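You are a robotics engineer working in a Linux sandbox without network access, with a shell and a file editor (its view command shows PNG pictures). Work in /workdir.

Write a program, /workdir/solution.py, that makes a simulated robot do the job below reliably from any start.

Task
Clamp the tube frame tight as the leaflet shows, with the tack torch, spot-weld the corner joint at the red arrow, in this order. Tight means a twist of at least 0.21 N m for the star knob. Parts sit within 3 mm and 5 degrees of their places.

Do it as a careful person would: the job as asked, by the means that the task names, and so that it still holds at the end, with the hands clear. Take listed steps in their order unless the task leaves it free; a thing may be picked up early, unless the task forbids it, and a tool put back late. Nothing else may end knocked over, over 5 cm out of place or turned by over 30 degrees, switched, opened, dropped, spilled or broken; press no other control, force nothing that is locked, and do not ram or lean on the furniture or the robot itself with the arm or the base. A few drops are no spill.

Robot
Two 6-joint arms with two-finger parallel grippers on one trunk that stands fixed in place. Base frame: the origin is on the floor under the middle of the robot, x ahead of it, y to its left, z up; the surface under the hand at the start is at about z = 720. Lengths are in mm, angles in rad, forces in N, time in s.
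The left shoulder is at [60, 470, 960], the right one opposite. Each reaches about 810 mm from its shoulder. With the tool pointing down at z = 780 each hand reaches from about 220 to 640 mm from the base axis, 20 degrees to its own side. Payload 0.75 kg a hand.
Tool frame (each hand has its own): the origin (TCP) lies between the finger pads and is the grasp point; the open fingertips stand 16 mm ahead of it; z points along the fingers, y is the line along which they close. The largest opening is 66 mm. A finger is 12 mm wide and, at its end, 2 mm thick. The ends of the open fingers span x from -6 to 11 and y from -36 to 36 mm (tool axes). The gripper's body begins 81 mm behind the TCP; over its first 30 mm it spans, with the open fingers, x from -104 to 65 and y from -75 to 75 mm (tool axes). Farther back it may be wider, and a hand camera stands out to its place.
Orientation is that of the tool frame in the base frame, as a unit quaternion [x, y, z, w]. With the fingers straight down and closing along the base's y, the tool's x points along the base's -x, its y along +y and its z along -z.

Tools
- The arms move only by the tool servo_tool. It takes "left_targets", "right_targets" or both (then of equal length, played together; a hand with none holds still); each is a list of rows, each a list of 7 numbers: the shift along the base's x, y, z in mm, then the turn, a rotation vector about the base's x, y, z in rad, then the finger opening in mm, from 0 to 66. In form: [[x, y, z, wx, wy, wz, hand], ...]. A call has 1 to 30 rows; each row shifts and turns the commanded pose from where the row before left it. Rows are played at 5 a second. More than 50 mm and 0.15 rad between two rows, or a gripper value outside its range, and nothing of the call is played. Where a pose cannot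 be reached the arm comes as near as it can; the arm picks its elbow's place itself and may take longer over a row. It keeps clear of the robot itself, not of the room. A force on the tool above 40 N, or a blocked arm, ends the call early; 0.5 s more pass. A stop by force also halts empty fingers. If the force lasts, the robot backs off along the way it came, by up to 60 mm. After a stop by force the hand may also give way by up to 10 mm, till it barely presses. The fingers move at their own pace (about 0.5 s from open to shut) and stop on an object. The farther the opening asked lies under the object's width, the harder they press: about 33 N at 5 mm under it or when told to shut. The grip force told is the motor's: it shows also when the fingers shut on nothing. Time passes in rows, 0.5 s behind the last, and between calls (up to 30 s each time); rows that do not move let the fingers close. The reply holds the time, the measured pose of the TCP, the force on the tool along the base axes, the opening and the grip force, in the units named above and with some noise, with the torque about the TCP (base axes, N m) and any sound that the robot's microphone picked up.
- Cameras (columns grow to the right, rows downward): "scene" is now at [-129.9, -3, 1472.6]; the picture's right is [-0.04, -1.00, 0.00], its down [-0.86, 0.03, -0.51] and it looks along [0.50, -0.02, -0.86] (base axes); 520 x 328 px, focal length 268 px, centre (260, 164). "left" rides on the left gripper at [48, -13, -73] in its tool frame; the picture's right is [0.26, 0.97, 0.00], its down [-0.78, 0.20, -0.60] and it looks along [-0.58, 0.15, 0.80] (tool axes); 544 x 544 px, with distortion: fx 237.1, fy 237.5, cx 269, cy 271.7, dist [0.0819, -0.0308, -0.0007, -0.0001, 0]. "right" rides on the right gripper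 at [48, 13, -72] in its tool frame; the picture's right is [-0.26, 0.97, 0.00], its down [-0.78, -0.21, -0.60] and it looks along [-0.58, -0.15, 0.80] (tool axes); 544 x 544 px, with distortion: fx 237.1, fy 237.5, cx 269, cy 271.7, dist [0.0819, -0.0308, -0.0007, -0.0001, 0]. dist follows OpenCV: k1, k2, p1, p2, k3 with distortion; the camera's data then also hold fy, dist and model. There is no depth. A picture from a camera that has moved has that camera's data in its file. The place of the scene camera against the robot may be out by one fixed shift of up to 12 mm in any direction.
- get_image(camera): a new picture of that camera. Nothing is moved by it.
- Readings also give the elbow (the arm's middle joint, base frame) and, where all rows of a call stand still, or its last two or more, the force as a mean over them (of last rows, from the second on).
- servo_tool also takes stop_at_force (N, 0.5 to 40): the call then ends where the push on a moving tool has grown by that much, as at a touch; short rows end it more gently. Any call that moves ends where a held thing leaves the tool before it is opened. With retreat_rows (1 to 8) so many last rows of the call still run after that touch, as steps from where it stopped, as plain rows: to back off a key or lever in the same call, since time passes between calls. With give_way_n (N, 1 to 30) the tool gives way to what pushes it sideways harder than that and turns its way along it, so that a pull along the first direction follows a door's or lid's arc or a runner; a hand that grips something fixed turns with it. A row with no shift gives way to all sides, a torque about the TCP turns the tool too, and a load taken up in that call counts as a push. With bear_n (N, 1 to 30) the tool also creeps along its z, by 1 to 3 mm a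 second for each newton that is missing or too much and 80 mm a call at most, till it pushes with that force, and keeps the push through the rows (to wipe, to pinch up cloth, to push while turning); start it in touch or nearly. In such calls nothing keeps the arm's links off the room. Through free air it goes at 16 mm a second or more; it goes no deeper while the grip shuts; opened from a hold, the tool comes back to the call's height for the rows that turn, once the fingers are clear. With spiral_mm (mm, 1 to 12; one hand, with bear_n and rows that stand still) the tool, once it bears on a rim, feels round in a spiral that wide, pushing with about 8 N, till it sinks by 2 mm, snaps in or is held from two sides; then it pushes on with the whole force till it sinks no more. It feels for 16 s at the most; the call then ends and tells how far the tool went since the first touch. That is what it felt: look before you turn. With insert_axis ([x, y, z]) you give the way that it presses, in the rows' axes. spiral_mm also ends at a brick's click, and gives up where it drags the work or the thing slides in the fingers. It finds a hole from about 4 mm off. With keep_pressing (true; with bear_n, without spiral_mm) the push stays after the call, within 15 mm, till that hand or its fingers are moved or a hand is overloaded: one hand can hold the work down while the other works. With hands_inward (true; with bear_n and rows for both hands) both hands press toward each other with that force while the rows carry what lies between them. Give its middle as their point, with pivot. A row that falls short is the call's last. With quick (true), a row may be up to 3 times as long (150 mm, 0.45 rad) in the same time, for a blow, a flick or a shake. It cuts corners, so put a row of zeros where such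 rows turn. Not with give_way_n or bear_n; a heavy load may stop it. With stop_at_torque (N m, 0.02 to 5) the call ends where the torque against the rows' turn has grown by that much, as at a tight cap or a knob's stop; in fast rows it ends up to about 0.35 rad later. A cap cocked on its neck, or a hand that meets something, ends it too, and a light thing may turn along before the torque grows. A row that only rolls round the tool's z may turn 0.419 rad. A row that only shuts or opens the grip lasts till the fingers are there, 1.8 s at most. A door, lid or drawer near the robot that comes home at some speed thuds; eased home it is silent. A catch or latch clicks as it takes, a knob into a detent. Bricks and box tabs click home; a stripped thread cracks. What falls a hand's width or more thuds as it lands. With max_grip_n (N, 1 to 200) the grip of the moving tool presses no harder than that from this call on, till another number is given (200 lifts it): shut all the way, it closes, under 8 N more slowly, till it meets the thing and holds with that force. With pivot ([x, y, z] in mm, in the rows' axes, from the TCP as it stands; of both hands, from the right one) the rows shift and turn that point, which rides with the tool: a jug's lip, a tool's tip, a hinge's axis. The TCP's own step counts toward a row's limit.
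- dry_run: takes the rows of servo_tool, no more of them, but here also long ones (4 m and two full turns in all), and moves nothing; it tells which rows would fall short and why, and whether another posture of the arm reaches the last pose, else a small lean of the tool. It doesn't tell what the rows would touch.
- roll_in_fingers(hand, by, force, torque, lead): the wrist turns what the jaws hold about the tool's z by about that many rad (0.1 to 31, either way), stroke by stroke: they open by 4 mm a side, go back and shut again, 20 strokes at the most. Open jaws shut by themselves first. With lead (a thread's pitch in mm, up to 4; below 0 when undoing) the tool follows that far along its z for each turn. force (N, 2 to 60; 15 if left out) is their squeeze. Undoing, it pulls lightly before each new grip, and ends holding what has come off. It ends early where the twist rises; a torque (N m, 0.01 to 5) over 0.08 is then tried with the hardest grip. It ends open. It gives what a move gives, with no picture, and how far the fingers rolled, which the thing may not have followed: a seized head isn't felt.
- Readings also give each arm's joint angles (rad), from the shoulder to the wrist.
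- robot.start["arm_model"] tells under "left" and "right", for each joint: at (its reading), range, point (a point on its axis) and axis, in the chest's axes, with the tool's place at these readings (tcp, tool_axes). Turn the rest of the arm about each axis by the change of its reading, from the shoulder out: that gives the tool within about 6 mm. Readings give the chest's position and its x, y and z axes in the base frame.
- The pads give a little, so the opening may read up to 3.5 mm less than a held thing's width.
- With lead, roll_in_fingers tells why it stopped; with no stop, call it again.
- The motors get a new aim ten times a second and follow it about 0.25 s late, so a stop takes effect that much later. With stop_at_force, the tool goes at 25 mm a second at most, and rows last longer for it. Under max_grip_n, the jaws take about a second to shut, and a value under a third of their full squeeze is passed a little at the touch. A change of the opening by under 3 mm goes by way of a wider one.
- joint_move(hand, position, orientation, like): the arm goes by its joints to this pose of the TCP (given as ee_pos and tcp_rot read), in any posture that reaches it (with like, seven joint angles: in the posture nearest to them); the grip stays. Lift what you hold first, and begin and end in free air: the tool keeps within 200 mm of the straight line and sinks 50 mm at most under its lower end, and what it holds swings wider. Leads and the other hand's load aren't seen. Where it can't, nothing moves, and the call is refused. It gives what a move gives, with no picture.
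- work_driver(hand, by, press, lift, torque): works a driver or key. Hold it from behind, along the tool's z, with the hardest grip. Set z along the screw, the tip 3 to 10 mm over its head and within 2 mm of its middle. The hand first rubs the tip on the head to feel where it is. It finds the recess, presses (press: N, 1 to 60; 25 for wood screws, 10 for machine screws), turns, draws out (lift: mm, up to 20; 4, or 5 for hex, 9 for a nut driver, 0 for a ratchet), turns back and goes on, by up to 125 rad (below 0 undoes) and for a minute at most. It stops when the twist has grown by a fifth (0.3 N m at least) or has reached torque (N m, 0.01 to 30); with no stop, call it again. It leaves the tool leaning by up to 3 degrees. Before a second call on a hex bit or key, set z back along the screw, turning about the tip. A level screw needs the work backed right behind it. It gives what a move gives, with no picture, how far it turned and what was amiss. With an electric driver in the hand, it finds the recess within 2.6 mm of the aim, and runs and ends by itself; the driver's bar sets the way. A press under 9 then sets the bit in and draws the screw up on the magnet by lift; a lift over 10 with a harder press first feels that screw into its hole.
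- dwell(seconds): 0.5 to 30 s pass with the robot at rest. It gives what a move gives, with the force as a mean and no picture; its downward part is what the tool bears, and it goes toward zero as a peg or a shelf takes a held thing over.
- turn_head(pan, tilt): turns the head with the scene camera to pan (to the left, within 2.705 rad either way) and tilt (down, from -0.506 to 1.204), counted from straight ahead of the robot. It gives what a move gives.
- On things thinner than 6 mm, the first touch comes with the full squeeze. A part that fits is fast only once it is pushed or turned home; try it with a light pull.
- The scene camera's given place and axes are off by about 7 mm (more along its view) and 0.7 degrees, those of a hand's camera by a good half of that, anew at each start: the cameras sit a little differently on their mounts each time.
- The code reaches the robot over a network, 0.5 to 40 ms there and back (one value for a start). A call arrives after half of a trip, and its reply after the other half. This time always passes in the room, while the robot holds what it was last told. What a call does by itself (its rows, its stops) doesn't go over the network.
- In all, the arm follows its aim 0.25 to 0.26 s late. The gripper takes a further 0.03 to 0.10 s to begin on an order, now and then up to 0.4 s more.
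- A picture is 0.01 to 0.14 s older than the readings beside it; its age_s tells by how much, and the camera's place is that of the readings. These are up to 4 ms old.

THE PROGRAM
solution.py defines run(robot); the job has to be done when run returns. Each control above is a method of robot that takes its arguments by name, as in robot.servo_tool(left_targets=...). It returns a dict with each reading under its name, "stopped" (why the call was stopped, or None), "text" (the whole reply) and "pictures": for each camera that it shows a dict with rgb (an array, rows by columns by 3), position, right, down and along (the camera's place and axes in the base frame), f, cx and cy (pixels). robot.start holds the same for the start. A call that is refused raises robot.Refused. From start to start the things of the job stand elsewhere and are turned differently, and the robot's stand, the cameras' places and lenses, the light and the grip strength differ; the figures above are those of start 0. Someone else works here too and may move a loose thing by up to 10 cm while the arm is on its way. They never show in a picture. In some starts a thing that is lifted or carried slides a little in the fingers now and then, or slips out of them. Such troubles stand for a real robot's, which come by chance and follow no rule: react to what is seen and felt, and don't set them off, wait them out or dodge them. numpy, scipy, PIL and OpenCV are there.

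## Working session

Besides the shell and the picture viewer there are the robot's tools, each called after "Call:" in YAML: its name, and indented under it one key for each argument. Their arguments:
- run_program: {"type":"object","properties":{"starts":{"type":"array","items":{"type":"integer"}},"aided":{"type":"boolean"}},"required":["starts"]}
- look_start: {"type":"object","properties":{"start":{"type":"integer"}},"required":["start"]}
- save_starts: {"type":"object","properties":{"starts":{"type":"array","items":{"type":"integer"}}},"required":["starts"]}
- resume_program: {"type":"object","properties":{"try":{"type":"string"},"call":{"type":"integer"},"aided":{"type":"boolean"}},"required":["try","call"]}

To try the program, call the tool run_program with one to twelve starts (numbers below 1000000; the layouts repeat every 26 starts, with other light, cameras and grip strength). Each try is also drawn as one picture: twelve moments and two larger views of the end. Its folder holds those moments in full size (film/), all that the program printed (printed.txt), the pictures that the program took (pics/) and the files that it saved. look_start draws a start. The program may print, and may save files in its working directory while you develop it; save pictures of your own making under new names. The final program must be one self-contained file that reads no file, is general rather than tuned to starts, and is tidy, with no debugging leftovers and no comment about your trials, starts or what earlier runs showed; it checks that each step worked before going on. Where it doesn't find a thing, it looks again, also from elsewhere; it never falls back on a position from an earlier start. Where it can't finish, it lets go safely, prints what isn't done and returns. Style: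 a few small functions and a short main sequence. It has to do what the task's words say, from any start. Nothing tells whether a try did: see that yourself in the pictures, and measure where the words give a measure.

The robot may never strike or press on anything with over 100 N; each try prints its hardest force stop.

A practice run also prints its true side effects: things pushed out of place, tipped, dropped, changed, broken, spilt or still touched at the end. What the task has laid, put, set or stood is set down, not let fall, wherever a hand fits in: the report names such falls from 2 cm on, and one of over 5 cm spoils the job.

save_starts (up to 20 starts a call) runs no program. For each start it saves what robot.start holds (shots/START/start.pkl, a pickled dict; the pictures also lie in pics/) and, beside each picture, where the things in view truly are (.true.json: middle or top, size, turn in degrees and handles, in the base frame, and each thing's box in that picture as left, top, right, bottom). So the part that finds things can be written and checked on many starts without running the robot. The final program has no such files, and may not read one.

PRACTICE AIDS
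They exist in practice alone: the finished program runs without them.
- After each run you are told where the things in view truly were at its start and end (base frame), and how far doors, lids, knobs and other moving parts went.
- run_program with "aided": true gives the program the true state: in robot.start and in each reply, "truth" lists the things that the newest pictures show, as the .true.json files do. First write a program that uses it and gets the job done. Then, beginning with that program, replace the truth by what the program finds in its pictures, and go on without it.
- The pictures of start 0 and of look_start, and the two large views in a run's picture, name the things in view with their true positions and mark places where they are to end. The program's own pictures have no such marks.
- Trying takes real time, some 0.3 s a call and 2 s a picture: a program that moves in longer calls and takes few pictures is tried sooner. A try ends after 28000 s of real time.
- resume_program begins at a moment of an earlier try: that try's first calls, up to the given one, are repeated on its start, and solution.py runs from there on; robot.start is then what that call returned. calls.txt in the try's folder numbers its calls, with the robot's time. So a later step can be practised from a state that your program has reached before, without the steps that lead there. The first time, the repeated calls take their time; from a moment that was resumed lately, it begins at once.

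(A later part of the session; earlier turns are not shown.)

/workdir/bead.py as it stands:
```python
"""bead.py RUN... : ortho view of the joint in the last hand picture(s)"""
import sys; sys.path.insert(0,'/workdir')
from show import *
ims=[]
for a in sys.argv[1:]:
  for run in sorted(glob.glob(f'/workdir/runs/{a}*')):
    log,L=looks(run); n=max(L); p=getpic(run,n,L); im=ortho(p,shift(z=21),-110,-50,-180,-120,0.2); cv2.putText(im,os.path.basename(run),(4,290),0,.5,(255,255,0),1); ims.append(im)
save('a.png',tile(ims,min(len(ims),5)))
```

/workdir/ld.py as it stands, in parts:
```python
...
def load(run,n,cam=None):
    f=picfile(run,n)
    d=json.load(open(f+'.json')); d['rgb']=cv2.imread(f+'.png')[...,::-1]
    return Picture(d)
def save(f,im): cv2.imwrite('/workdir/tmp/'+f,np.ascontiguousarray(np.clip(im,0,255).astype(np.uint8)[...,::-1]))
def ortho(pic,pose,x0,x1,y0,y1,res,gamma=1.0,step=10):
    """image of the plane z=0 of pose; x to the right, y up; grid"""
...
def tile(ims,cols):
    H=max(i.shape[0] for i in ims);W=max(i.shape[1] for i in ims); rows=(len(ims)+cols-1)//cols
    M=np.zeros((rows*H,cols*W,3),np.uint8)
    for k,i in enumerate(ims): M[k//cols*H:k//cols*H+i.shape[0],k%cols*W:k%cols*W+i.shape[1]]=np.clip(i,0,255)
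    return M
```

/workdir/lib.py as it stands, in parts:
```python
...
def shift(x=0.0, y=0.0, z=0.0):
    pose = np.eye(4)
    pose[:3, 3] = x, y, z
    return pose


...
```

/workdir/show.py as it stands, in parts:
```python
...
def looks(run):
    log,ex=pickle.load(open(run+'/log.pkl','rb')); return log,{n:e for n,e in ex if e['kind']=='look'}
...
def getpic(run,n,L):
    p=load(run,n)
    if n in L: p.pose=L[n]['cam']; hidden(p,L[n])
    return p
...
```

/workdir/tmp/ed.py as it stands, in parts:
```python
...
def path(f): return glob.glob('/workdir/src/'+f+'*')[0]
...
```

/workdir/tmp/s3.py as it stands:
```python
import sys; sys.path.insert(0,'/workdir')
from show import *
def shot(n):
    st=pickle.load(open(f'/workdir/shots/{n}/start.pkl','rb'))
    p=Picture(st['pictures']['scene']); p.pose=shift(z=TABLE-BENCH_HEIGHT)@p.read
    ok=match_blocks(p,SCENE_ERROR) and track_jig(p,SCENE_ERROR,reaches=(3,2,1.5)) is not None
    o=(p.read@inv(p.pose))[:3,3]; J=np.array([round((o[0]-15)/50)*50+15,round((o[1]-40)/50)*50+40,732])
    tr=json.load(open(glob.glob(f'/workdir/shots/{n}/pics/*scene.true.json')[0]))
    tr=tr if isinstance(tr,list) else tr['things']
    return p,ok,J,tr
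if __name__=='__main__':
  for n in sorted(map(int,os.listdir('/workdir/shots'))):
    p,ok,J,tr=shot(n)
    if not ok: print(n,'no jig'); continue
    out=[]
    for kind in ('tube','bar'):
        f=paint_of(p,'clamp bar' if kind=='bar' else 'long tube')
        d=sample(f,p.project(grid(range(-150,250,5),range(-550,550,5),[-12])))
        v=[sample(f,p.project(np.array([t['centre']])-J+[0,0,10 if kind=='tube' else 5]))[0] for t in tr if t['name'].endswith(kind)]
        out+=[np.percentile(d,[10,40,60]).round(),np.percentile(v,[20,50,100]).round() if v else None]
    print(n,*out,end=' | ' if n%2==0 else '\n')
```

```bash
cd /workdir; python3 bead.py 053; cat tmp/p1.py; cat tmp/slips.py; cat lg.sh
```

```text
"""offline planner stress test"""
import sys,time; sys.path.insert(0,'/workdir'); sys.path.insert(0,'/workdir/tmp')
from s3 import *
import lib
lib.log=lambda *a:None
def make(n):
    st=pickle.load(open(f'/workdir/shots/{n}/start.pkl','rb'))
    class R: start=st
    cell=Cell(R); JJ={(465,-60):(0,6,14,19,25),(415,-10):(1,4,8,11,21,22),(465,40):(2,12,23,24),(465,-10):(3,5,10),(515,-10):(7,),(515,-60):(9,15,18),(415,40):(13,16),(515,-110):(17,),(465,-110):(20,)}
    J=np.array([*next(k for k,v in JJ.items() if n in v),732]); cell.base=shift(*-J)
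    for a in cell.arms: a.base=a.fitted_base=cell.base
    tr={}
    for f in glob.glob(f'/workdir/shots/{n}/pics/*.true.json'):
        t=json.load(open(f)); t=t if isinstance(t,list) else t['things']
        for x in t: tr[(x['name'],*x['centre'])]=x
    cell.parts=[Part(t['name'],flat(*(np.array(t['centre'])-J)[:2],TABLE+SIZES[t['name']][2]/2,t['yaw']*DEG)) for t in tr.values() if t['name'] in BARS+('star knob',)]
    torch=Part('tack torch',shift(60,-420,TORCH_HEIGHT)); cell.parts.append(torch)
    cell.fixed=GROUND+SURROUNDINGS+carried(cell.base,TRUNK); cell.fixtures=STUDS+carried(torch.pose,STAND)+carried(shift(195,65,33),BUTTON_BOX)
    return cell,J
SEATS=TUBE_SEATS+[('clamp bar',flat(0,0,25,np.pi/2)),('star knob',flat(0,100,47)),('star knob',flat(0,-100,47))]
def can_shove(cell,part,goal):
    boxes=cell.obstacles(part)
    for moved,(arm,tools) in shoves(cell.arms,part,cell.supports(),boxes):
        if plan_leg(cell.arms,moved,goal,cell.rests(moved),boxes): return (moved.pose[:2,3]-part.pose[:2,3]).round()
if __name__=='__main__':
  rng=np.random.default_rng(int(sys.argv[1]))
  for trial in range(int(sys.argv[2])):
    n=rng.integers(26); cell,J=make(n); k=rng.integers(15)
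    if not any(p.kind==SEATS[k][0] for p in cell.parts): continue
    # the moved part is the last of its kind, or the one just asked for
    for kind,seat in SEATS[:k]:
        c=[p for p in cell.parts if p.kind==kind and not p.placed]
        if c: p=c[rng.integers(len(c))]; p.pose,p.placed=seat,True
    kind,goal=SEATS[k]; c=[p for p in cell.parts if p.kind==kind and not p.placed]
    if not c: continue
    part=c[rng.integers(len(c))]; old=part.pose
    for _ in range(200):
        a=rng.uniform(0,6.28); d=rng.uniform(10,90)
        part.pose=shift(d*np.cos(a),d*np.sin(a))@old@rz(rng.normal()*.1)
        pts=apply(part.pose,part.points)
        if clearance(pts,cell.covers(part)+[PLATE]+SURROUNDINGS)>1 and pts[:,0].min()+J[0]>225 and abs(pts[:,1]).max()<600: break
    t0=time.time(); plan=plan_leg(cell.arms,part,goal,cell.rests(part),cell.obstacles(part))
    print(n,J[:2],kind,goal[:2,3],part.pose[:2,3].round(),round(yaw_of(part.pose)/DEG),'left',len(c),('ok %.0f'%plan[0].cost) if plan else ('NOPLAN',can_shove(cell,part,goal),'gap %.1f'%clearance(pts,cell.covers(part)+[PLATE])),'%.0fs'%(time.time()-t0),flush=True)
import sys,glob,pickle,numpy as np
np.set_printoptions(precision=0,suppress=True,linewidth=200)
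for run in sorted(r for pat in sys.argv[1:] for r in glob.glob('/workdir/runs/'+pat+'*')):
    try: log,_=pickle.load(open(run+'/log.pkl','rb'))
    except Exception: continue
    for i,(n,name,kw,rep) in enumerate(log):
        st=rep.get('stopped')
        if st and not any(w in st for w in ('force','torque','blocked')):
            side='left' if 'left_targets' in kw else 'right'
            prev=[l for l in log[:i] if side+'_ee_pos' in l[3]]
            k=max(j for j,l in enumerate(prev) if l[3][side+'_grip_width']>36)
            g=prev[k+1][3]
            print(run[-12:],n,side,st[-42:],'| grip at',np.array(g[side+'_ee_pos']),'w',g[side+'_grip_width'],'t+%.1f'%(rep['t']-g['t']),'calls',len(prev)-k,'start',np.array(prev[-1][3][side+'_ee_pos'])-g[side+'_ee_pos'],'end',np.array(rep[side+'_ee_pos'])-g[side+'_ee_pos'],'dur %.1f'%(rep['t']-prev[-1][3]['t']),'rows',len(kw.get(side+'_targets',[])))
#!/bin/bash
# lg.sh RUN pattern [width]
cat /workdir/runs/$1*/dbg.txt | sed 's/array//g; s/np.float64//g; s/ \+/ /g; s/\[ /[/g; s/ \]/]/g' | grep -E "$2" | cut -c1-${3:-150}
```

View /workdir/tmp/a.png

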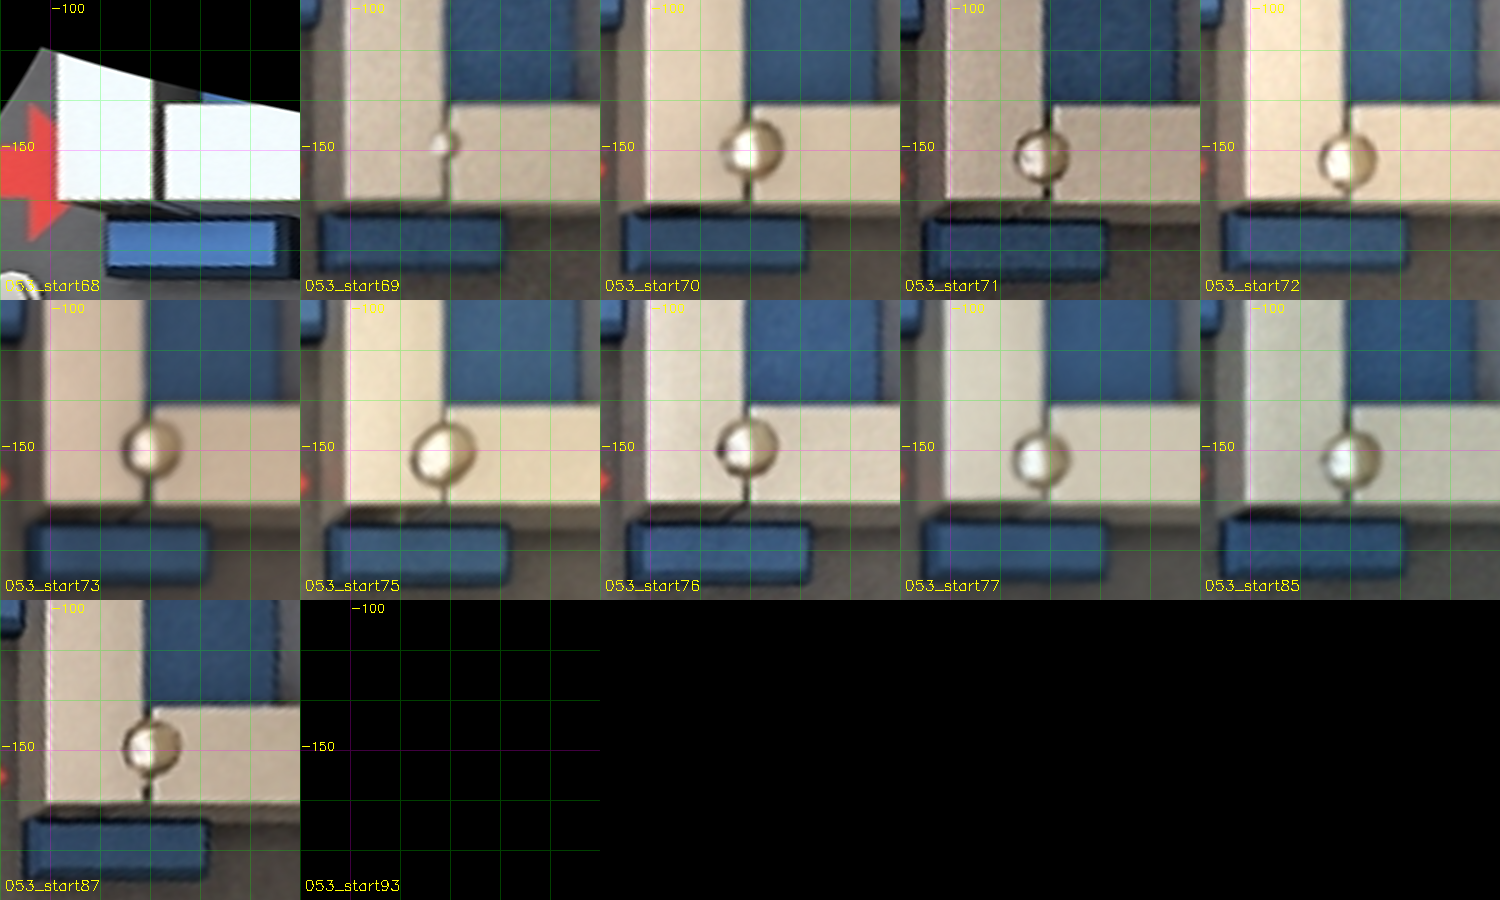

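```bash
cd /workdir; python3 tmp/slips.py 053; ./lg.sh 053_start87 "TACK|seen|aim|off |bead|AGAIN" 200; echo; ./lg.sh 053_start93 "LEG|AGAIN|cut short|tight|survey" 220 | tail -22
```

```text
/053_start69 573 right the commanded pose is now the measured one | grip at [ 486. -630.  744.] w 30.6 t+11.0 calls 5 start [ 28. 617.  62.] end [ 28. 618.  66.] dur 1.4 rows 5
/053_start70 584 right the commanded pose is now the measured one | grip at [ 531. -331.  774.] w 27.9 t+8.0 calls 7 start [-3.  0.  1.] end [-7.  8. 59.] dur 2.2 rows 30
/053_start71 172 left the commanded pose is now the measured one | grip at [372. 281. 775.] w 28.1 t+7.0 calls 6 start [ 3.  2. -2.] end [ 14. -44.  21.] dur 2.1 rows 24
/053_start93 108 left the commanded pose is now the measured one | grip at [517. 162. 775.] w 28.1 t+64.0 calls 33 start [ -90. -223.   14.] end [ -86. -212.   -3.] dur 4.1 rows 19
/053_start93 447 left the commanded pose is now the measured one | grip at [357. -31. 778.] w 28.1 t+7.7 calls 6 start [1. 3. 0.] end [125.  61.  32.] dur 2.8 rows 15
[787 1438s] TACK 37.0
[797 1458s] seen cross tube 0.79 (134, 106, 0, 0) [-0. -0.04 0.16]
[797 1458s] seen nozzle 0.96 (89, 85, 20, 20) [-1.07 0.81 -0.72]
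[801 1465s] seen tack torch 0.65 (74, 48, 30, 27) [-1.98 -2.31 -0.39]
[805 1469s] aim [-2.5 -2.02 0.8]
[808 1471s] aim [-1.92 -1.73 1.57]
[811 1473s] aim [-1.74 -1.85 0.22]
[814 1476s] aim [-3.22 -2.8 -3.1]
[817 1478s] aim [-1.23 -2.97 -1.97]
[820 1480s] aim [-0.77 -1.41 -1.16]
[823 1482s] aim [-0.41 -1.06 -0.88]
[824 1488s] off 22 [0.6 0.35 -9.12] [([-74.97, -149.82, 33.07]), -4.1, (-143.0, 23, ([30., -84., 141.]))]
[837 1514s] bead 0.03929358
[837 1514s] AGAIN no bead shows on the joint
[850 1530s] TACK 37.0
[860 1550s] seen cross tube 0.79 (136, 107, 0, 0) [-0. -0.08 0.16]
[860 1550s] seen nozzle 0.98 (89, 87, 20, 20) [-0.37 0.2 -1.03]
[864 1557s] seen tack torch 0.73 (71, 52, 30, 27) [-1.32 -2.19 -0.38]
[868 1560s] aim [1.05 0.18 -0.37]
[869 1566s] off 22 [-0.27 -0.55 -8.67] [([-74.27, -147.58, 32.97]), -3.6, (-143.0, 23, ([31., -83., 142.]))]
[882 1591s] bead 0.19051611

[648 1085s] LEG short tube [35. -100.] from [82. -268. -2.] right s 12.0 lean -20.0 cost [3.45 0.44 2.05] True
[672 1119s] LEG short tube [-35. -100.] from [-100. -284. -2.] right s 12.0 lean -20.0 cost [3.1 0.11 2.04] True
[703 1168s] LEG short tube [35. 0.] from [-156. -307. -2.] right s 12.0 lean -20.0 cost [3.48 0.14 2.38] True
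[735 1219s] AGAIN no short tube is within reach
[798 1344s] survey [('tac', 62, -419, 90, 0), ('cla', 0, 485, -7, 165), ('sta', 10, -498, -2, 0), ('sta', -16, -231, -2, 0)]
[798 1344s] AGAIN no short tube is within reach
[861 1468s] survey [('tac', 62, -419, 90, 0), ('cla', 0, 485, -7, 165), ('sta', 10, -498, -2, 0), ('sta', -16, -231, -2, 0)]
[861 1468s] AGAIN no short tube is within reach
[924 1589s] survey [('tac', 62, -419, 90, 0), ('cla', -1, 485, -7, 165), ('sta', 10, -498, -2, 0), ('sta', -16, -231, -2, 0)]
[924 1589s] AGAIN no short tube is within reach
[987 1709s] survey [('tac', 62, -419, 90, 0), ('cla', -1, 486, -7, 165), ('sta', 10, -498, -2, 0), ('sta', -16, -231, -2, 0)]
[987 1709s] AGAIN no short tube is within reach
[1050 1828s] survey [('tac', 62, -419, 90, 0), ('cla', -1, 485, -7, 165), ('sta', 10, -498, -2, 0), ('sta', -16, -231, -2, 0)]
[1050 1828s] AGAIN no short tube is within reach
[1113 1949s] survey [('tac', 62, -419, 90, 0), ('cla', -1, 485, -7, 165), ('sta', 10, -498, -2, 0), ('sta', -16, -231, -2, 0)]
[1113 1949s] AGAIN no short tube is within reach
[1176 2070s] survey [('tac', 62, -419, 90, 0), ('cla', -1, 485, -7, 165), ('sta', 10, -498, -2, 0), ('sta', -16, -231, -2, 0)]
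[1176 2070s] AGAIN no short tube is within reach
[1239 2190s] survey [('tac', 62, -419, 90, 0), ('cla', 0, 485, -7, 165), ('sta', 10, -498, -2, 0), ('sta', -16, -231, -2, 0)]
[1239 2190s] AGAIN no short tube is within reach
[1302 2314s] survey [('tac', 62, -419, 90, 0), ('cla', 0, 485, -7, 165), ('sta', 10, -498, -2, 0), ('sta', -16, -231, -2, 0)]
[1302 2314s] AGAIN no short tube is within reach
```

```bash
cd /workdir; for s in 69 70 71 72 73 75 76 77 85; do echo $s; ./lg.sh 053_start$s "TACK|seen noz|aim|off |bead" 200 | tail -4; done; cat dbg.py | head -120
```

```text
69
[994 1698s] aim [-2.24 -0.57 1.76]
[997 1700s] aim [-0.33 1.09 0.17]
[998 1706s] off 22 [0.15 0.45 -10.07] [([-75.94, -146.91, 32.89]), -6.0, (-125.0, 22, ([3., -50., 141.]))]
[1012 1734s] bead 0.07846269
70
[1030 1737s] aim [-0.91 0.69 1.29]
[1033 1739s] aim [0.32 0.43 0.3]
[1034 1745s] off 22 [-0.22 -0.29 -8.32] [([-74.54, -150.16, 34.51]), -5.4, (-139.0, 23, ([26., -74., 141.]))]
[1046 1769s] bead 0.17398958
71
[882 1528s] aim [-0.41 -2.04 -1.54]
[885 1531s] aim [-0.1 -1.49 -0.31]
[886 1536s] off 22 [1.89 -0.74 -8.27] [([-76.26, -149.91, 32.26]), -4.9, (-154.0, 22, ([42., -106., 140.]))]
[898 1560s] bead 0.17424533
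72
[848 1516s] aim [-2.16 -2.04 -1.56]
[851 1519s] aim [0.08 -1.6 -0.55]
[852 1524s] off 22 [0.77 0.07 -8.33] [([-73.28, -150.24, 34.19]), -5.6, (-136.0, 22, ([23., -70., 143.]))]
[864 1549s] bead 0.13871485
73
[749 1336s] aim [-1.65 -3.33 -0.11]
[752 1339s] aim [-0.68 -0.22 -0.53]
[753 1344s] off 22 [2.21 -0.15 -9.63] [([-74.16, -148.1 , 34.81]), -3.4, (-154.0, 23, ([42., -105., 143.]))]
[766 1370s] bead 0.18045554
75
[792 1406s] aim [-0.38 -4.03 0.08]
[795 1408s] aim [-1.16 -1.45 -0.07]
[796 1414s] off 22 [-0.43 0.29 -7.87] [([-76.94, -149.8 , 34.93]), -3.6, (-154.0, 23, ([41., -106., 143.]))]
[808 1437s] bead 0.15664472
76
[761 1402s] aim [-2.27 -0.15 0.79]
[764 1404s] aim [-0.89 1.04 0.76]
[765 1410s] off 22 [-0.65 -1.12 -10.17] [([-75.4 , -149.47, 33.98]), -4.9, (-154.0, 22, ([41., -105., 142.]))]
[778 1435s] bead 0.18508452
77
[794 1415s] aim [-1.29 -1.2 1.67]
[797 1417s] aim [-1.26 -1.35 -0.1]
[798 1423s] off 22 [0.28 -1.41 -7.76] [([-77.63, -151.19, 32.25]), -5.5, (-153.0, 22, ([41., -104., 139.]))]
[811 1448s] bead 0.13639943
85
[820 1529s] aim [1.14 -1.97 2.2]
[823 1531s] aim [-0.14 -1.99 0.16]
[824 1537s] off 22 [-0.68 -1.55 -11.05] [([-76.26, -150.83, 34.38]), -5.0, (-154.0, 23, ([42., -106., 143.]))]
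[837 1562s] bead 0.16114718
import pickle, time, traceback, os, json
import numpy as np
class Logged:
    """dev wrapper: logs calls and replies without pixels"""
    def __init__(s, robot):
        s._r=robot; s.log=[]; s.start=robot.start; s.Refused=robot.Refused; s.n=0; s.extra=[]; s.t=robot.start.get('t',0); s.tr=robot.start.get('truth'); s.J=None; s.g=None
    def __getattr__(s,name):
        f=getattr(s._r,name)
        def call(**kw):
            rep=f(**kw); s.n+=1; s.t=rep.get('t',s.t)
            s.tr=rep.get('truth') or s.tr
            s.log.append((s.n,name,kw,{k:v for k,v in rep.items() if k!='pictures'}))
            for l in rep['text'].split('\n'):
                if any(w in l for w in ('sound','heard','click','thud','crack')): s.g['log']('SOUND',l)
            return rep
        return call
    def stamp(s): return f'[{s.n} {s.t:.0f}s]'
    def note(s,**kw): s.extra.append((s.n,kw))
    def things(s):
        t=s.tr
        if not t: return []
        if isinstance(t,dict): t=t.get('things') or sum((v if isinstance(v,list) else v.get('things',[]) for v in t.values()),[])
        return t
    def truth(s,part):
        if not s.tr: return ''
        b=s.g['CELL'].base; o=np.linalg.inv(b)[:3,3]
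        J=np.array([round((o[0]-15)/50)*50+15,round((o[1]-40)/50)*50+40,732])
        c=[t for t in s.things() if t['name']==part.kind]
        if not c: return 'T?'
        t=min(c,key=lambda t:np.linalg.norm(np.array(t['centre'])-J-part.pose[:3,3]))
        yaw=np.degrees(np.arctan2(part.pose[1,0],part.pose[0,0]))
        return f"T-err {part.pose[:3,3]-(np.array(t['centre'])-J)} yaw {(yaw-t['yaw']+90)%180-90:.1f} tilt {t.get('tilt')}/{np.degrees(np.arccos(min(part.pose[2,2],1))):.1f}"
    def checkpoint(s,cell):
        r=cell.robot
        cell.robot=None
        for a in cell.arms: a.robot=None
        st=dict(cell={k:v for k,v in cell.__dict__.items() if k not in('arms','left','right','parts','gone')},
                parts=[dict(p.__dict__) for p in cell.parts],
                arms=[{k:(v if k!='load' else (cell.parts.index(v) if v in cell.parts else None)) for k,v in a.__dict__.items() if k not in('reply','way_back')} for a in cell.arms])
        cell.robot=r
        for a in cell.arms: a.robot=r
        pickle.dump(st,open(f'state_{s.n}.pkl','wb')); s.g['log']('CHECKPOINT',s.n,'t',s.t); s.dump()
    def dump(s): pickle.dump((s.log,s.extra),open('log.pkl','wb'))
def restore(g,robot,f):
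    st=pickle.load(open(f,'rb'))
    cell=g['Cell'].__new__(g['Cell']); cell.__dict__.update(st['cell']); cell.robot=robot; cell.parts=[]; cell.gone=[]
    for d in st['parts']:
        p=g['Part'](d['kind'],d['pose']); p.__dict__.update(d); cell.parts.append(p)
    cell.button=g['Part']('start button',st['button']) if st.get('button') is not None else None
    cell.arms=[]
    for d in st['arms']:
        a=g['Arm'].__new__(g['Arm']); a.__dict__.update(d); a.robot=robot; a.load=None if d['load'] is None else cell.parts[d['load']]; a.reply=robot.start; cell.arms.append(a)
    cell.left,cell.right=cell.arms
    return cell
def run(robot,g):
    robot=Logged(robot); robot.g=g; g['LOG']=open('dbg.txt','w'); t0=time.time()
    try:
        if robot.start.get('t',0)>0 and 'RESUME' in g:
            g['CELL']=cell=restore(g,robot,g['RESUME']); g['resumed'](cell)
        else:
            g['CELL']=cell=g['Cell'](robot); g['job'](cell)
    except BaseException:
        traceback.print_exc(file=g['LOG']); print(traceback.format_exc()[-400:])
    finally:
        robot.dump(); print('real',round(time.time()-t0),'s'); g['LOG'].close()
def _yaw(s,part):
    t=s.log[-1][3].get('truth')
    if not t: return ''
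    b=s.g['CELL'].base; o=np.linalg.inv(b)[:3,3]
    J=np.array([round((o[0]-15)/50)*50+15,round((o[1]-40)/50)*50+40,732])
    c=[x for x in t if x['name']==part.kind and np.linalg.norm(np.array(x['centre'])-J-part.pose[:3,3])<30]
    return [(x['yaw'],x['centre'][2]-732) for x in c]
Logged.yaw=_yaw
def _torch(s):
    rep=next(l[3] for l in s.log[::-1] if 'right_ee_pos' in l[3]); t=rep.get('truth') or []
    g=s.g; b=g['CELL'].base; o=np.linalg.inv(b)[:3,3]
    J=np.array([round((o[0]-15)/50)*50+15,round((o[1]-40)/50)*50+40,732])
    R=g['CELL'].right; q=R.backward(_read(rep,'right')); out=[(R.pose_at(q)@R.hold@g['MOUTH'])[:3,3],rep['right_ft_force'][2]] if R.load else []
    return out+[(x['yaw'],x['tilt'],np.array(x['handles'][0])-J) for x in t if x['name']=='tack torch']
def _read(rep,side):
    from scipy.spatial.transform import Rotation
    P=np.eye(4); P[:3,3]=rep[side+'_ee_pos']; P[:3,:3]=Rotation.from_quat(rep[side+'_tcp_rot']).as_matrix(); return P
Logged.torch=_torch
```

```bash
cd /workdir; ./lg.sh 053_start93 "LEG|AGAIN|cut short|tight|survey|found" 260 | head -48 | tail -36
```

```text
[229 395s] LEG cross tube [0. 150.] from [118. 332. -2.] left s -20.0 lean 12.0 cost [2.92 0.11 1.21] True
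[290 477s] AGAIN the cross tube is not in its seat
[292 481s] survey [('tac', 62, -419, 90, 0), ('cla', -1, 485, -7, 165), ('cro', -64, 383, -2, 3), ('cro', 0, 149, 14, 0), ('cro', 121, 382, -2, 5), ('sho', -100, -284, -2, 60), ('sho', 82, -267, -2, 31), ('sho', 68, -201, -2, 0), ('sho', -121, -205, -2, 169), 
[292 481s] LEG cross tube [0. 150.] from [-0. 149. 14.] left s -20.0 lean 0.0 cost [2.85 0.68 1.49] True
[331 532s] LEG cross tube [0. -50.] from [-64. 383. -2.] left s -20.0 lean 12.0 cost [10.25 0.15 0.22] [-165. 0. -2.]
[348 560s] LEG cross tube [0. -50.] from [-165. 0. -2.] right s -20.0 lean 0.0 cost [2.09 0.19 1.23] True
[390 623s] LEG cross tube [0. 50.] from [121. 382. -2.] left s 0.0 lean -36.0 cost [6.16 0.34 2.48] True
[418 664s] LEG short tube [35. 100.] from [-121. -205. -2.] right s 24.0 lean -28.0 cost [16.79 3.24 0.41] [-165. 0. -2.]
[436 705s] LEG short tube [35. 100.] from [-165. 0. -2.] left s 12.0 lean -28.0 cost [4.86 0.49 2.36] True
[447 726s] cut short left stopped in row 11 (left hand): the held thing left the tool; the commanded pose is now the measured one t: 725.5
[447 726s] AGAIN the short tube slipped out
[523 887s] survey [('tac', 62, -419, 90, 0), ('cla', 0, 485, -7, 165), ('sho', -100, -284, -2, 60), ('sho', 82, -268, -2, 31), ('sho', 68, -201, -2, 0), ('sho', -156, -307, -2, 87), ('sho', 215, -221, -2, 13), ('sta', 10, -498, -2, 0), ('sta', -16, -231, -2, 0
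[523 887s] LEG short tube [35. 100.] from [215. -221. -2.] right s -12.0 lean 33.0 cost [15.06 0.21 0.44] [-165. 80. -2.]
[539 919s] LEG short tube [35. 100.] from [-165. 80. -2.] left s 12.0 lean -28.0 cost [4.81 0.44 2.36] True
[557 952s] cut short left stopped in row 26 (left hand): the force on the tool passed its limit at 40 N (the readings are from after the stop); the commanded pose is now the measured one t: 951.7
[575 977s] cut short left stopped in row 26 (left hand): the force on the tool passed its limit at 40 N (the readings are from after the stop); the commanded pose is now the measured one t: 977.1
[604 1013s] LEG short tube [-35. 100.] from [68. -201. -2.] right s 12.0 lean -28.0 cost [18.18 14.43 1.73] True
[648 1085s] LEG short tube [35. -100.] from [82. -268. -2.] right s 12.0 lean -20.0 cost [3.45 0.44 2.05] True
[672 1119s] LEG short tube [-35. -100.] from [-100. -284. -2.] right s 12.0 lean -20.0 cost [3.1 0.11 2.04] True
[703 1168s] LEG short tube [35. 0.] from [-156. -307. -2.] right s 12.0 lean -20.0 cost [3.48 0.14 2.38] True
[735 1219s] AGAIN no short tube is within reach
[798 1344s] survey [('tac', 62, -419, 90, 0), ('cla', 0, 485, -7, 165), ('sta', 10, -498, -2, 0), ('sta', -16, -231, -2, 0)]
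[798 1344s] AGAIN no short tube is within reach
[861 1468s] survey [('tac', 62, -419, 90, 0), ('cla', 0, 485, -7, 165), ('sta', 10, -498, -2, 0), ('sta', -16, -231, -2, 0)]
[861 1468s] AGAIN no short tube is within reach
[924 1589s] survey [('tac', 62, -419, 90, 0), ('cla', -1, 485, -7, 165), ('sta', 10, -498, -2, 0), ('sta', -16, -231, -2, 0)]
[924 1589s] AGAIN no short tube is within reach
[987 1709s] survey [('tac', 62, -419, 90, 0), ('cla', -1, 486, -7, 165), ('sta', 10, -498, -2, 0), ('sta', -16, -231, -2, 0)]
[987 1709s] AGAIN no short tube is within reach
[1050 1828s] survey [('tac', 62, -419, 90, 0), ('cla', -1, 485, -7, 165), ('sta', 10, -498, -2, 0), ('sta', -16, -231, -2, 0)]
[1050 1828s] AGAIN no short tube is within reach
[1113 1949s] survey [('tac', 62, -419, 90, 0), ('cla', -1, 485, -7, 165), ('sta', 10, -498, -2, 0), ('sta', -16, -231, -2, 0)]
[1113 1949s] AGAIN no short tube is within reach
[1176 2070s] survey [('tac', 62, -419, 90, 0), ('cla', -1, 485, -7, 165), ('sta', 10, -498, -2, 0), ('sta', -16, -231, -2, 0)]
[1176 2070s] AGAIN no short tube is within reach
[1239 2190s] survey [('tac', 62, -419, 90, 0), ('cla', 0, 485, -7, 165), ('sta', 10, -498, -2, 0), ('sta', -16, -231, -2, 0)]
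```

```bash
cd /workdir; python3 - <<'E'
import pickle,glob,numpy as np
log,extra=pickle.load(open(glob.glob('runs/053_start93*')[0]+'/log.pkl','rb'))
for n,name,kw,rep in log:
    if 440<=n<=456:
        t=rep.get('truth') or []
        print(n,name,round(rep.get('t',0),1),rep.get('left_ee_pos'),rep.get('left_grip_width'),[ (x['centre'],x['yaw'],x.get('tilt')) for x in t if x['name']=='short tube' and x['centre'][1]>-200], [l for l in rep['text'].split('\n') if 'sound' in l or 'thud' in l])
n,name,kw,rep=log[446]
print(np.round(np.array(kw['left_targets']),2)); print(rep['text'])
E
ls runs/053_start93*/ runs/053_start93*/pics | head -20; cat tmp/v2.py
```

```text
440 servo_tool 717.8 [357.1, -31.4, 777.7] 28.1 [([352.0, -56.0, 730.0], -90.0, 0)] []
441 get_image 0 None None [([352.0, -56.0, 730.0], -90.0, 0)] []
442 servo_tool 718.9 [357.5, -30.6, 773.2] 28.1 [([352.0, -56.0, 730.0], -90.0, 0)] []
443 servo_tool 720.0 [358.0, -30.2, 751.4] 28.1 [([352.0, -56.0, 730.0], -90.0, 0)] []
444 servo_tool 721.0 [358.5, -30.6, 751.3] 19.1 [([352.0, -56.0, 730.0], -90.0, 0)] []
445 servo_tool 722.7 [358.3, -28.7, 778.2] 19.1 [([352.0, -54.0, 757.0], -90.0, 1)] []
446 get_image 0 None None [([352.0, -54.0, 757.0], -90.0, 1)] []
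447 servo_tool 725.5 [482.5, 29.3, 810.1] 0.0 [([332.0, 26.0, 10.0], -160.0, 0)] ['heard: thud']
448 servo_tool 727.2 [489.1, 23.2, 880.5] 65.8 [([332.0, 26.0, 10.0], -160.0, 0)] []
449 joint_move 728.0 [489.3, 23.1, 880.8] 65.8 [([332.0, 26.0, 10.0], -160.0, 0)] []
450 servo_tool 733.1 [358.3, 522.8, 942.3] 65.8 [([332.0, 26.0, 10.0], -160.0, 0)] []
451 get_image 0 None None [([332.0, 26.0, 10.0], -160.0, 0)] []
452 servo_tool 737.7 [357.4, 522.8, 942.2] 65.8 [([332.0, 26.0, 10.0], -160.0, 0)] []
453 get_image 0 None None [([332.0, 26.0, 10.0], -160.0, 0)] []
454 servo_tool 740.3 [357.2, 522.8, 942.3] 65.8 [([332.0, 26.0, 10.0], -160.0, 0)] []
455 get_image 0 None None [([332.0, 26.0, 10.0], -160.0, 0)] []
456 servo_tool 746.4 [356.9, 522.9, 942.3] 65.8 [([332.0, 26.0, 10.0], -160.0, 0)] []
[[-9.400e-01  1.500e-01  1.501e+01 -0.000e+00  0.000e+00 -0.000e+00
   0.000e+00]
 [ 1.910e+00 -2.810e+00  1.963e+01 -1.000e-02 -1.000e-02 -0.000e+00
   0.000e+00]
 [-7.900e-01  7.300e-01  1.480e+01  0.000e+00  0.000e+00 -0.000e+00
   0.000e+00]
 [-3.190e+00  3.620e+00 -2.496e+01  3.000e-02  3.000e-02 -0.000e+00
   0.000e+00]
 [ 1.816e+01  4.850e+00  3.000e-01 -0.000e+00 -0.000e+00  0.000e+00
   0.000e+00]
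 [ 2.552e+01  8.470e+00  4.100e-01 -0.000e+00 -0.000e+00 -0.000e+00
   0.000e+00]
 [ 2.996e+01  1.258e+01  4.500e-01 -0.000e+00 -0.000e+00 -0.000e+00
   0.000e+00]
 [ 3.145e+01  1.655e+01  4.400e-01 -0.000e+00 -0.000e+00 -0.000e+00
   0.000e+00]
 [ 3.014e+01  1.950e+01  3.700e-01 -0.000e+00 -0.000e+00 -0.000e+00
   0.000e+00]
 [ 2.642e+01  2.054e+01  2.700e-01 -0.000e+00 -0.000e+00 -0.000e+00
   0.000e+00]
 [ 2.086e+01  1.893e+01  1.700e-01 -0.000e+00 -0.000e+00 -0.000e+00
   0.000e+00]
 [ 1.396e+01  1.426e+01  8.000e-02 -0.000e+00 -0.000e+00 -0.000e+00
   0.000e+00]
 [-1.210e+00  1.200e+00 -1.461e+01  0.000e+00  1.000e-02  1.000e-02
   0.000e+00]
 [ 2.100e-01 -3.000e-02 -1.009e+01  0.000e+00 -0.000e+00  0.000e+00
   0.000e+00]
 [ 0.000e+00  0.000e+00  0.000e+00  0.000e+00  0.000e+00  0.000e+00
   0.000e+00]]
t: 725.5
left_ee_pos: [482.5, 29.3, 810.1]
left_tcp_rot: [0.69, -0.677, 0.16, 0.198]
left_ft_force: [17.4, -13.5, -4.9]
left_ft_torque: [0.15, 0.21, -0.16]
left_grip_width: 0.0
left_gripper_force: 19.0
left_joint angles: [0.67, 0.909, 0.0, 1.047, 0.531, 0.956, 1.998]
left_elbow: [274.0, 300.0, 1097.2]
right_ee_pos: [358.0, -538.5, 937.3]
right_tcp_rot: [0.018, 1.0, -0.025, 0.002]
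right_ft_force: [1.5, 0.0, -1.3]
right_ft_torque: [-0.1, 0.01, 0.02]
right_grip_width: 66.0
right_gripper_force: 0.0
right_joint angles: [-0.194, -0.093, 0.0, 2.101, -0.054, 1.121, -0.136]
right_elbow: [91.0, -476.0, 1264.1]
left joints allow a turn about the tool's z of: [5.061, -1.047]
chest position: [-0.1, 0.0, 959.9]
chest axes: [[1.0, 0.0, 0.0], [0.0, 1.0, 0.0], [0.0, 0.0, 1.0]]
head pan, tilt: [-0.042, 0.979]
heard: thud
stopped in row 11 (left hand): the held thing left the tool; the commanded pose is now the measured one
runs/053_start93/:
calls.txt
dbg.txt
film
film.png
log.pkl
pics
printed.txt
solution.py
state_143.pkl
state_187.pkl
state_229.pkl
state_331.pkl
state_390.pkl
state_418.pkl
state_604.pkl
state_648.pkl
state_672.pkl
state_703.pkl
state_735.pkl
import sys,pickle,glob; sys.path.insert(0,'/workdir')
import numpy as np
np.set_printoptions(precision=1,suppress=True,linewidth=200)
run=glob.glob('/workdir/runs/'+sys.argv[1]+'*')[0]
log,_=pickle.load(open(run+'/log.pkl','rb'))
for n,name,kw,r in log:
    if int(sys.argv[2])<=n<=int(sys.argv[3]) and name!='get_image':
        side='left' if 'left_targets' in kw or kw.get('hand')=='left' else 'right'
        rows=np.array(kw.get(side+'_targets',[[0]*7]))
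        print(n,name[:5],side[0],len(rows),'sum',rows[:,:3].sum(0),'pos',np.array(r[side+'_ee_pos']),'F',np.array(r[side+'_ft_force']),'w',r[side+'_grip_width'],'q',np.round(r[side+'_joint angles'],3)[[0,1,3,4,5,6]].tolist(),r['stopped'] or '')
```

```bash
cd /workdir; python3 - <<'E'
import pickle,glob,numpy as np
for s,ns in ((69,(998,)),(87,(824,869)),(70,(1034,))):
  log,extra=pickle.load(open(glob.glob(f'runs/053_start{s}*')[0]+'/log.pkl','rb'))
  for n,name,kw,rep in log:
    if n in ns:
        print(s,n,[l for l in rep['text'].split('\n') if not l.startswith(('right','chest','head'))])
        print(np.round(np.cumsum(np.array(kw['left_targets'])[:,:3],0),1).tolist())
        print([x for x in rep['truth'] if 'torch' in x['name'] or 'weld' in x['name']])
E
cat runs/053_start69/printed.txt; grep -h LEG runs/053*/dbg.txt | grep -v True | sed 's/.*cost//' | sed 's/\[[^]]*\]//' | sort | uniq -c; cat bead.py; ls exp; cat exp/r1.py
```

```text
69 998 ['t: 1705.8', 'left_ee_pos: [511.5, -141.7, 840.1]', 'left_tcp_rot: [-0.088, 0.807, -0.552, 0.189]', 'left_ft_force: [-7.1, 11.0, 10.4]', 'left_ft_torque: [0.21, -0.09, 0.27]', 'left_grip_width: 0.0', 'left_gripper_force: 16.8', 'left_joint angles: [0.869, 1.173, 0.0, 0.799, 1.826, 0.258, -0.569]', 'left_elbow: [253.1, 241.0, 1020.9]', "left joints allow a turn about the tool's z of: [2.443, -3.665]"]
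[[0.4, -2.0, 29.7], [0.2, -1.9, 33.0], [0.0, -1.7, 36.3], [-0.2, -1.6, 39.6], [0.1, -2.9, 47.7], [0.4, -3.9, 54.8], [0.4, -4.1, 56.4], [0.5, -4.3, 58.0], [0.5, -4.5, 59.5], [0.5, -4.8, 61.1], [0.6, -5.0, 62.7], [0.6, -5.2, 64.2], [0.6, -5.4, 65.8], [0.7, -5.6, 67.4], [0.7, -5.8, 68.9], [0.7, -6.0, 70.5], [0.7, -6.2, 72.1], [0.8, -6.3, 73.7], [0.8, -6.5, 75.2], [0.8, -6.5, 75.2], [0.8, -6.5, 75.2], [-0.2, -1.6, 39.6], [-1.1, -0.5, 10.6], [-1.0, -0.5, 5.6], [-2.0, -1.3, 1.2]]
[{'name': 'tack torch', 'centre': [504.0, -173.0, 843.0], 'size': [267.0, 32.0, 81.0], 'yaw': -125.0, 'tilt': 22, 'foot_top_z': [756.0, 929.0], 'handles': [[518.0, -160.0, 873.0]]}]
87 824 ['t: 1488.1', 'left_ee_pos: [512.0, -137.6, 831.8]', 'left_tcp_rot: [-0.081, 0.781, -0.565, 0.252]', 'left_ft_force: [-9.4, 16.0, 8.8]', 'left_ft_torque: [0.28, 0.06, 0.08]', 'left_grip_width: 0.0', 'left_gripper_force: 17.4', 'left_joint angles: [0.892, 1.18, 0.0, 0.88, 2.583, 0.293, -1.386]', 'left_elbow: [249.0, 237.0, 1018.8]', "left joints allow a turn about the tool's z of: [1.571, -4.363]", 'heard: click']
[[1.1, -2.5, 29.7], [1.0, -2.3, 33.0], [0.9, -2.2, 36.3], [0.9, -2.0, 39.6], [1.0, -3.4, 47.7], [1.1, -4.6, 54.8], [1.2, -4.9, 56.4], [1.2, -5.1, 57.9], [1.2, -5.4, 59.5], [1.2, -5.6, 61.1], [1.2, -5.9, 62.6], [1.2, -6.1, 64.2], [1.2, -6.3, 65.8], [1.2, -6.6, 67.3], [1.2, -6.8, 68.9], [1.2, -7.0, 70.5], [1.2, -7.3, 72.0], [1.2, -7.5, 73.6], [1.2, -7.7, 75.2], [1.2, -7.7, 75.2], [1.2, -7.7, 75.2], [0.9, -2.0, 39.6], [-0.8, -1.1, 11.8], [-0.8, -1.2, 6.8], [-0.9, -1.3, 1.8]]
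[{'name': 'tack torch', 'centre': [528.0, -152.0, 843.0], 'size': [267.0, 32.0, 81.0], 'yaw': -143.0, 'tilt': 23, 'foot_top_z': [756.0, 930.0], 'handles': [[545.0, -144.0, 873.0]]}]
87 869 ['t: 1565.8', 'left_ee_pos: [511.2, -137.8, 832.6]', 'left_tcp_rot: [-0.077, 0.78, -0.568, 0.251]', 'left_ft_force: [-10.7, 17.7, 8.2]', 'left_ft_torque: [0.04, 0.06, 0.05]', 'left_grip_width: 0.0', 'left_gripper_force: 17.5', 'left_joint angles: [0.89, 1.178, 0.0, 0.885, 2.573, 0.302, -1.379]', 'left_elbow: [249.0, 236.9, 1020.0]', "left joints allow a turn about the tool's z of: [1.571, -4.363]", 'heard: click']
[[1.6, -1.7, 29.5], [1.6, -1.5, 32.8], [1.5, -1.3, 36.1], [1.5, -1.1, 39.4], [1.6, -2.6, 47.5], [1.7, -3.8, 54.6], [1.8, -4.0, 56.1], [1.8, -4.3, 57.7], [1.8, -4.5, 59.3], [1.8, -4.8, 60.8], [1.8, -5.0, 62.4], [1.8, -5.3, 64.0], [1.8, -5.5, 65.5], [1.8, -5.7, 67.1], [1.8, -6.0, 68.7], [1.8, -6.2, 70.2], [1.8, -6.4, 71.8], [1.8, -6.6, 73.4], [1.8, -6.9, 74.9], [1.8, -6.9, 74.9], [1.8, -6.9, 74.9], [1.5, -1.1, 39.4], [-0.2, -0.2, 11.6], [-0.2, -0.3, 6.6], [-0.3, -0.4, 1.6]]
[{'name': 'tack torch', 'centre': [529.0, -150.0, 843.0], 'size': [267.0, 32.0, 81.0], 'yaw': -143.0, 'tilt': 23, 'foot_top_z': [756.0, 931.0], 'handles': [[546.0, -143.0, 874.0]]}]
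70 1034 ['t: 1745.0', 'left_ee_pos: [511.9, -135.9, 840.5]', 'left_tcp_rot: [-0.081, 0.779, -0.582, 0.221]', 'left_ft_force: [-8.6, 12.4, 8.4]', 'left_ft_torque: [0.28, 0.01, 0.16]', 'left_grip_width: 0.0', 'left_gripper_force: 25.7', 'left_joint angles: [0.871, 1.164, 0.0, 0.887, 2.379, 0.333, -1.15]', 'left_elbow: [252.9, 241.0, 1023.9]', "left joints allow a turn about the tool's z of: [1.92, -4.189]", 'heard: click']
[[1.3, -1.4, 29.9], [1.2, -1.3, 33.1], [1.0, -1.1, 36.4], [0.8, -1.0, 39.6], [1.0, -2.4, 47.7], [1.0, -3.5, 54.8], [1.0, -3.8, 56.4], [1.1, -4.0, 57.9], [1.1, -4.2, 59.5], [1.1, -4.5, 61.1], [1.1, -4.7, 62.6], [1.1, -4.9, 64.2], [1.1, -5.2, 65.8], [1.1, -5.4, 67.3], [1.0, -5.6, 68.9], [1.0, -5.8, 70.5], [1.0, -6.0, 72.0], [1.0, -6.2, 73.6], [1.0, -6.5, 75.2], [1.0, -6.5, 75.2], [1.0, -6.5, 75.2], [0.8, -1.0, 39.6], [-0.8, -0.4, 12.0], [-0.7, -0.4, 7.1], [-0.6, -0.5, 2.2]]
[{'name': 'tack torch', 'centre': [525.0, -143.0, 843.0], 'size': [267.0, 32.0, 81.0], 'yaw': -139.0, 'tilt': 23, 'foot_top_z': [757.0, 929.0], 'handles': [[541.0, -134.0, 873.0]]}]
Looking again: the star knob slipped out.
The knob is tight at 0.31 N m.
The knob is tight at 0.36 N m.
real 1422 s
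     22   [-165.    0.   -2.]
     14   [-165.   80.   -2.]
      3   [-165.   80.   -7.]
      1   [-165.  -80.   -2.]
      2   [-28.    0.   17.8]
      2   [-58.    0.   17.8]
      2   [-58.   50.   17.8]
      1   [-58.  -50.   17.8]
      2   [-58.  100.   17.8]
      1   [-58.  50.  30.]
      3   [-58. -50.  30.]
"""bead.py RUN... : ortho view of the joint in the last hand picture(s)"""
import sys; sys.path.insert(0,'/workdir')
from show import *
ims=[]
for a in sys.argv[1:]:
  for run in sorted(glob.glob(f'/workdir/runs/{a}*')):
    log,L=looks(run); n=max(L); p=getpic(run,n,L); im=ortho(p,shift(z=21),-110,-50,-180,-120,0.2); cv2.putText(im,os.path.basename(run),(4,290),0,.5,(255,255,0),1); ims.append(im)
save('a.png',tile(ims,min(len(ims),5)))
b1.py
e1.py
e2.py
e3.py
e4.py
e5.py
p.py
q1.py
r0.py
r1.py
r10.py
r11.py
r12.py
r2.py
r3.py
r4.py
r5.py
r6.py
r7.py
r8.py
r9.py
w0.py
w1.py
w2.py
w3.py
RESUME='/workdir/runs/041_start17/state_143.pkl'
def resumed(cell):
    weld(cell); cell.let_go()
```

```bash
cd /workdir; for r in runs/05[0-3]*; do echo $(basename $r) $(grep -E "SOUND|off 2|bead" $r/dbg.txt | grep -B1 -A1 "off 2" | sed 's/\[(.*//; s/\[array.*//; s/ \+/ /g' | cut -c1-60 | tr '\n' '|'); done; cat show.py; python3 - <<'E'
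import sys; sys.path.insert(0,'/workdir')
from show import *
ims=[]
for s,ns in ((87,(837,882)),(69,(1012,)),(70,(1046,))):
    run=glob.glob(f'/workdir/runs/053_start{s}*')[0]; log,L=looks(run)
    for n in ns:
        p=getpic(run,n,L); im=ortho(p,shift(z=21),-110,-50,-180,-120,0.15); cv2.putText(im,f'{s} {n}',(4,390),0,.5,(255,255,0),1); ims.append(im)
save('a.png',tile(ims,4))
E
```

```text
050_start39
050_start46
051_start27
051_start28
051_start29
051_start32 [874 1475s] SOUND heard: click|[874 1475s] off 22 [-1.79 -0.65 -9.83] |[886 1498s] bead 0.18108086|
051_start33 [904 1644s] SOUND heard: click|[904 1644s] off 22 [-2.77 1.59 -8.5 ] |[917 1670s] bead 0.14824957|
051_start35
051_start42
051_start43 [918 1602s] SOUND heard: click|[918 1602s] off 22 [ 1.09 1.18 -9.51] |[932 1634s] bead 0.1981078|
052_start53 [872 1480s] SOUND heard: click|[872 1480s] off 22 [ 1.04 -0.45 -8.35] |[884 1504s] bead 0.18849549|
052_start54
052_start55
052_start56
052_start57
052_start60 [719 1287s] SOUND heard: click|[719 1287s] off 22 [ -1.1 -0.29 -10.16] |[732 1312s] bead 0.182436|
052_start61
052_start62
052_start63
052_start64
052_start66 [813 1435s] SOUND heard: click|[813 1435s] off 22 [ 0.22 -0.95 -9.45] |[825 1458s] bead 0.11531996|
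052_start67
053_start68
053_start69 [998 1706s] off 22 [ 0.15 0.45 -10.07] |[1012 1734s] bead 0.07846269|
053_start70 [1034 1745s] SOUND heard: click|[1034 1745s] off 22 [-0.22 -0.29 -8.32] |[1046 1769s] bead 0.17398958|
053_start71 [886 1536s] SOUND heard: click|[886 1536s] off 22 [ 1.89 -0.74 -8.27] |[898 1560s] bead 0.17424533|
053_start72 [852 1524s] SOUND heard: click|[852 1524s] off 22 [ 0.77 0.07 -8.33] |[864 1549s] bead 0.13871485|
053_start73 [753 1344s] SOUND heard: click|[753 1344s] off 22 [ 2.21 -0.15 -9.63] |[766 1370s] bead 0.18045554|
053_start75 [796 1414s] SOUND heard: click|[796 1414s] off 22 [-0.43 0.29 -7.87] |[808 1437s] bead 0.15664472|
053_start76 [765 1410s] SOUND heard: click|[765 1410s] off 22 [ -0.65 -1.12 -10.17] |[778 1435s] bead 0.18508452|
053_start77 [798 1423s] SOUND heard: click|[798 1423s] off 22 [ 0.28 -1.41 -7.76] |[811 1448s] bead 0.13639943|
053_start85 [824 1537s] SOUND heard: click|[824 1537s] off 22 [ -0.68 -1.55 -11.05] |[837 1562s] bead 0.16114718|
053_start87 [824 1488s] SOUND heard: click|[824 1488s] off 22 [ 0.6 0.35 -9.12] |[837 1514s] bead 0.03929358|--|[869 1566s] SOUND heard: click|[869 1566s] off 22 [-0.27 -0.55 -8.67] |[882 1591s] bead 0.19051611|
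053_start93
"""show.py run n1 n2 ... : hand pictures with the model (as it was before the fit) drawn in"""
import sys; sys.path.insert(0,'/workdir')
from ld import *
def looks(run):
    log,ex=pickle.load(open(run+'/log.pkl','rb')); return log,{n:e for n,e in ex if e['kind']=='look'}
def hidden(pic,e):
    for side in (-1, 1):
        points = apply(inv(e['mount']), finger(side, e['width']+.7))
        for near in (points[:len(points) // 2], points[len(points) // 3:]):
            cv2.fillConvexPoly(pic.hidden, cv2.convexHull(pic.pixels(near[near[:, 2] > 5]).round().astype(np.int32)), 1.0)
    pic.hidden = cv2.dilate(pic.hidden, np.ones((3, 3)))
def getpic(run,n,L):
    p=load(run,n)
    if n in L: p.pose=L[n]['cam']; hidden(p,L[n])
    return p
def draw(p,parts,k=1.,mask=True,gamma=.8):
    im=(255*(cv2.resize(p.rgb,None,fx=k,fy=k,interpolation=cv2.INTER_CUBIC).clip(0,255)/255)**gamma).astype(np.uint8)
    for kind,pose in parts:
        pt=Part(kind,pose); a,b,c=pt.half
        if kind=='star knob': e=np.array([(r*np.cos(t),r*np.sin(t),c) for t in np.arange(0,6.28,.2) for r in (4,16)])
        else: e=box_edges(pt,apply(inv(pose),p.pose[:3,3]))[0][:,0]
        X=apply(inv(p.pose)@pose,e); X=X[X[:,2]>10]
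        for u,v in (p.pixels(X)+.5)*k-.5:
            if 0<=u<im.shape[1]-1 and 0<=v<im.shape[0]-1: im[int(round(v)),int(round(u))]=(255,0,255) if kind!='clamp bar' else (0,255,0)
    if mask:
        cs,_=cv2.findContours(cv2.resize(p.hidden,None,fx=k,fy=k,interpolation=0).astype(np.uint8),cv2.RETR_LIST,cv2.CHAIN_APPROX_NONE); cv2.drawContours(im,cs,-1,(0,120,0),1)
    return im[::-1,::-1].copy()
if __name__=='__main__':
    a=sys.argv[1:]; k=1.;cols=3
    if a[0].startswith('-'): k,cols=map(float,a.pop(0)[1:].split(',')); cols=int(cols)
    run=glob.glob(f'/workdir/runs/{int(a[0]):03d}_start{a[0].split(":")[1]}' if ':' in a[0] and 0 else (f'/workdir/runs/{int(a[0].split(":")[0]):03d}_start'+(a[0].split(':')[1] if ':' in a[0] else '*')))[0]
    log,L=looks(run); ims=[]
    for n in map(int,a[1:]):
        p=getpic(run,n,L); im=draw(p,L[n]['parts'] if n in L else [],k)
        if p.rgb.shape[0]!=p.rgb.shape[1]: im=im[::-1,::-1].copy()
        cv2.putText(im,str(n),(4,16),0,.6,(255,255,0),2); ims.append(im)
    save('a.png',tile(ims,cols))
```

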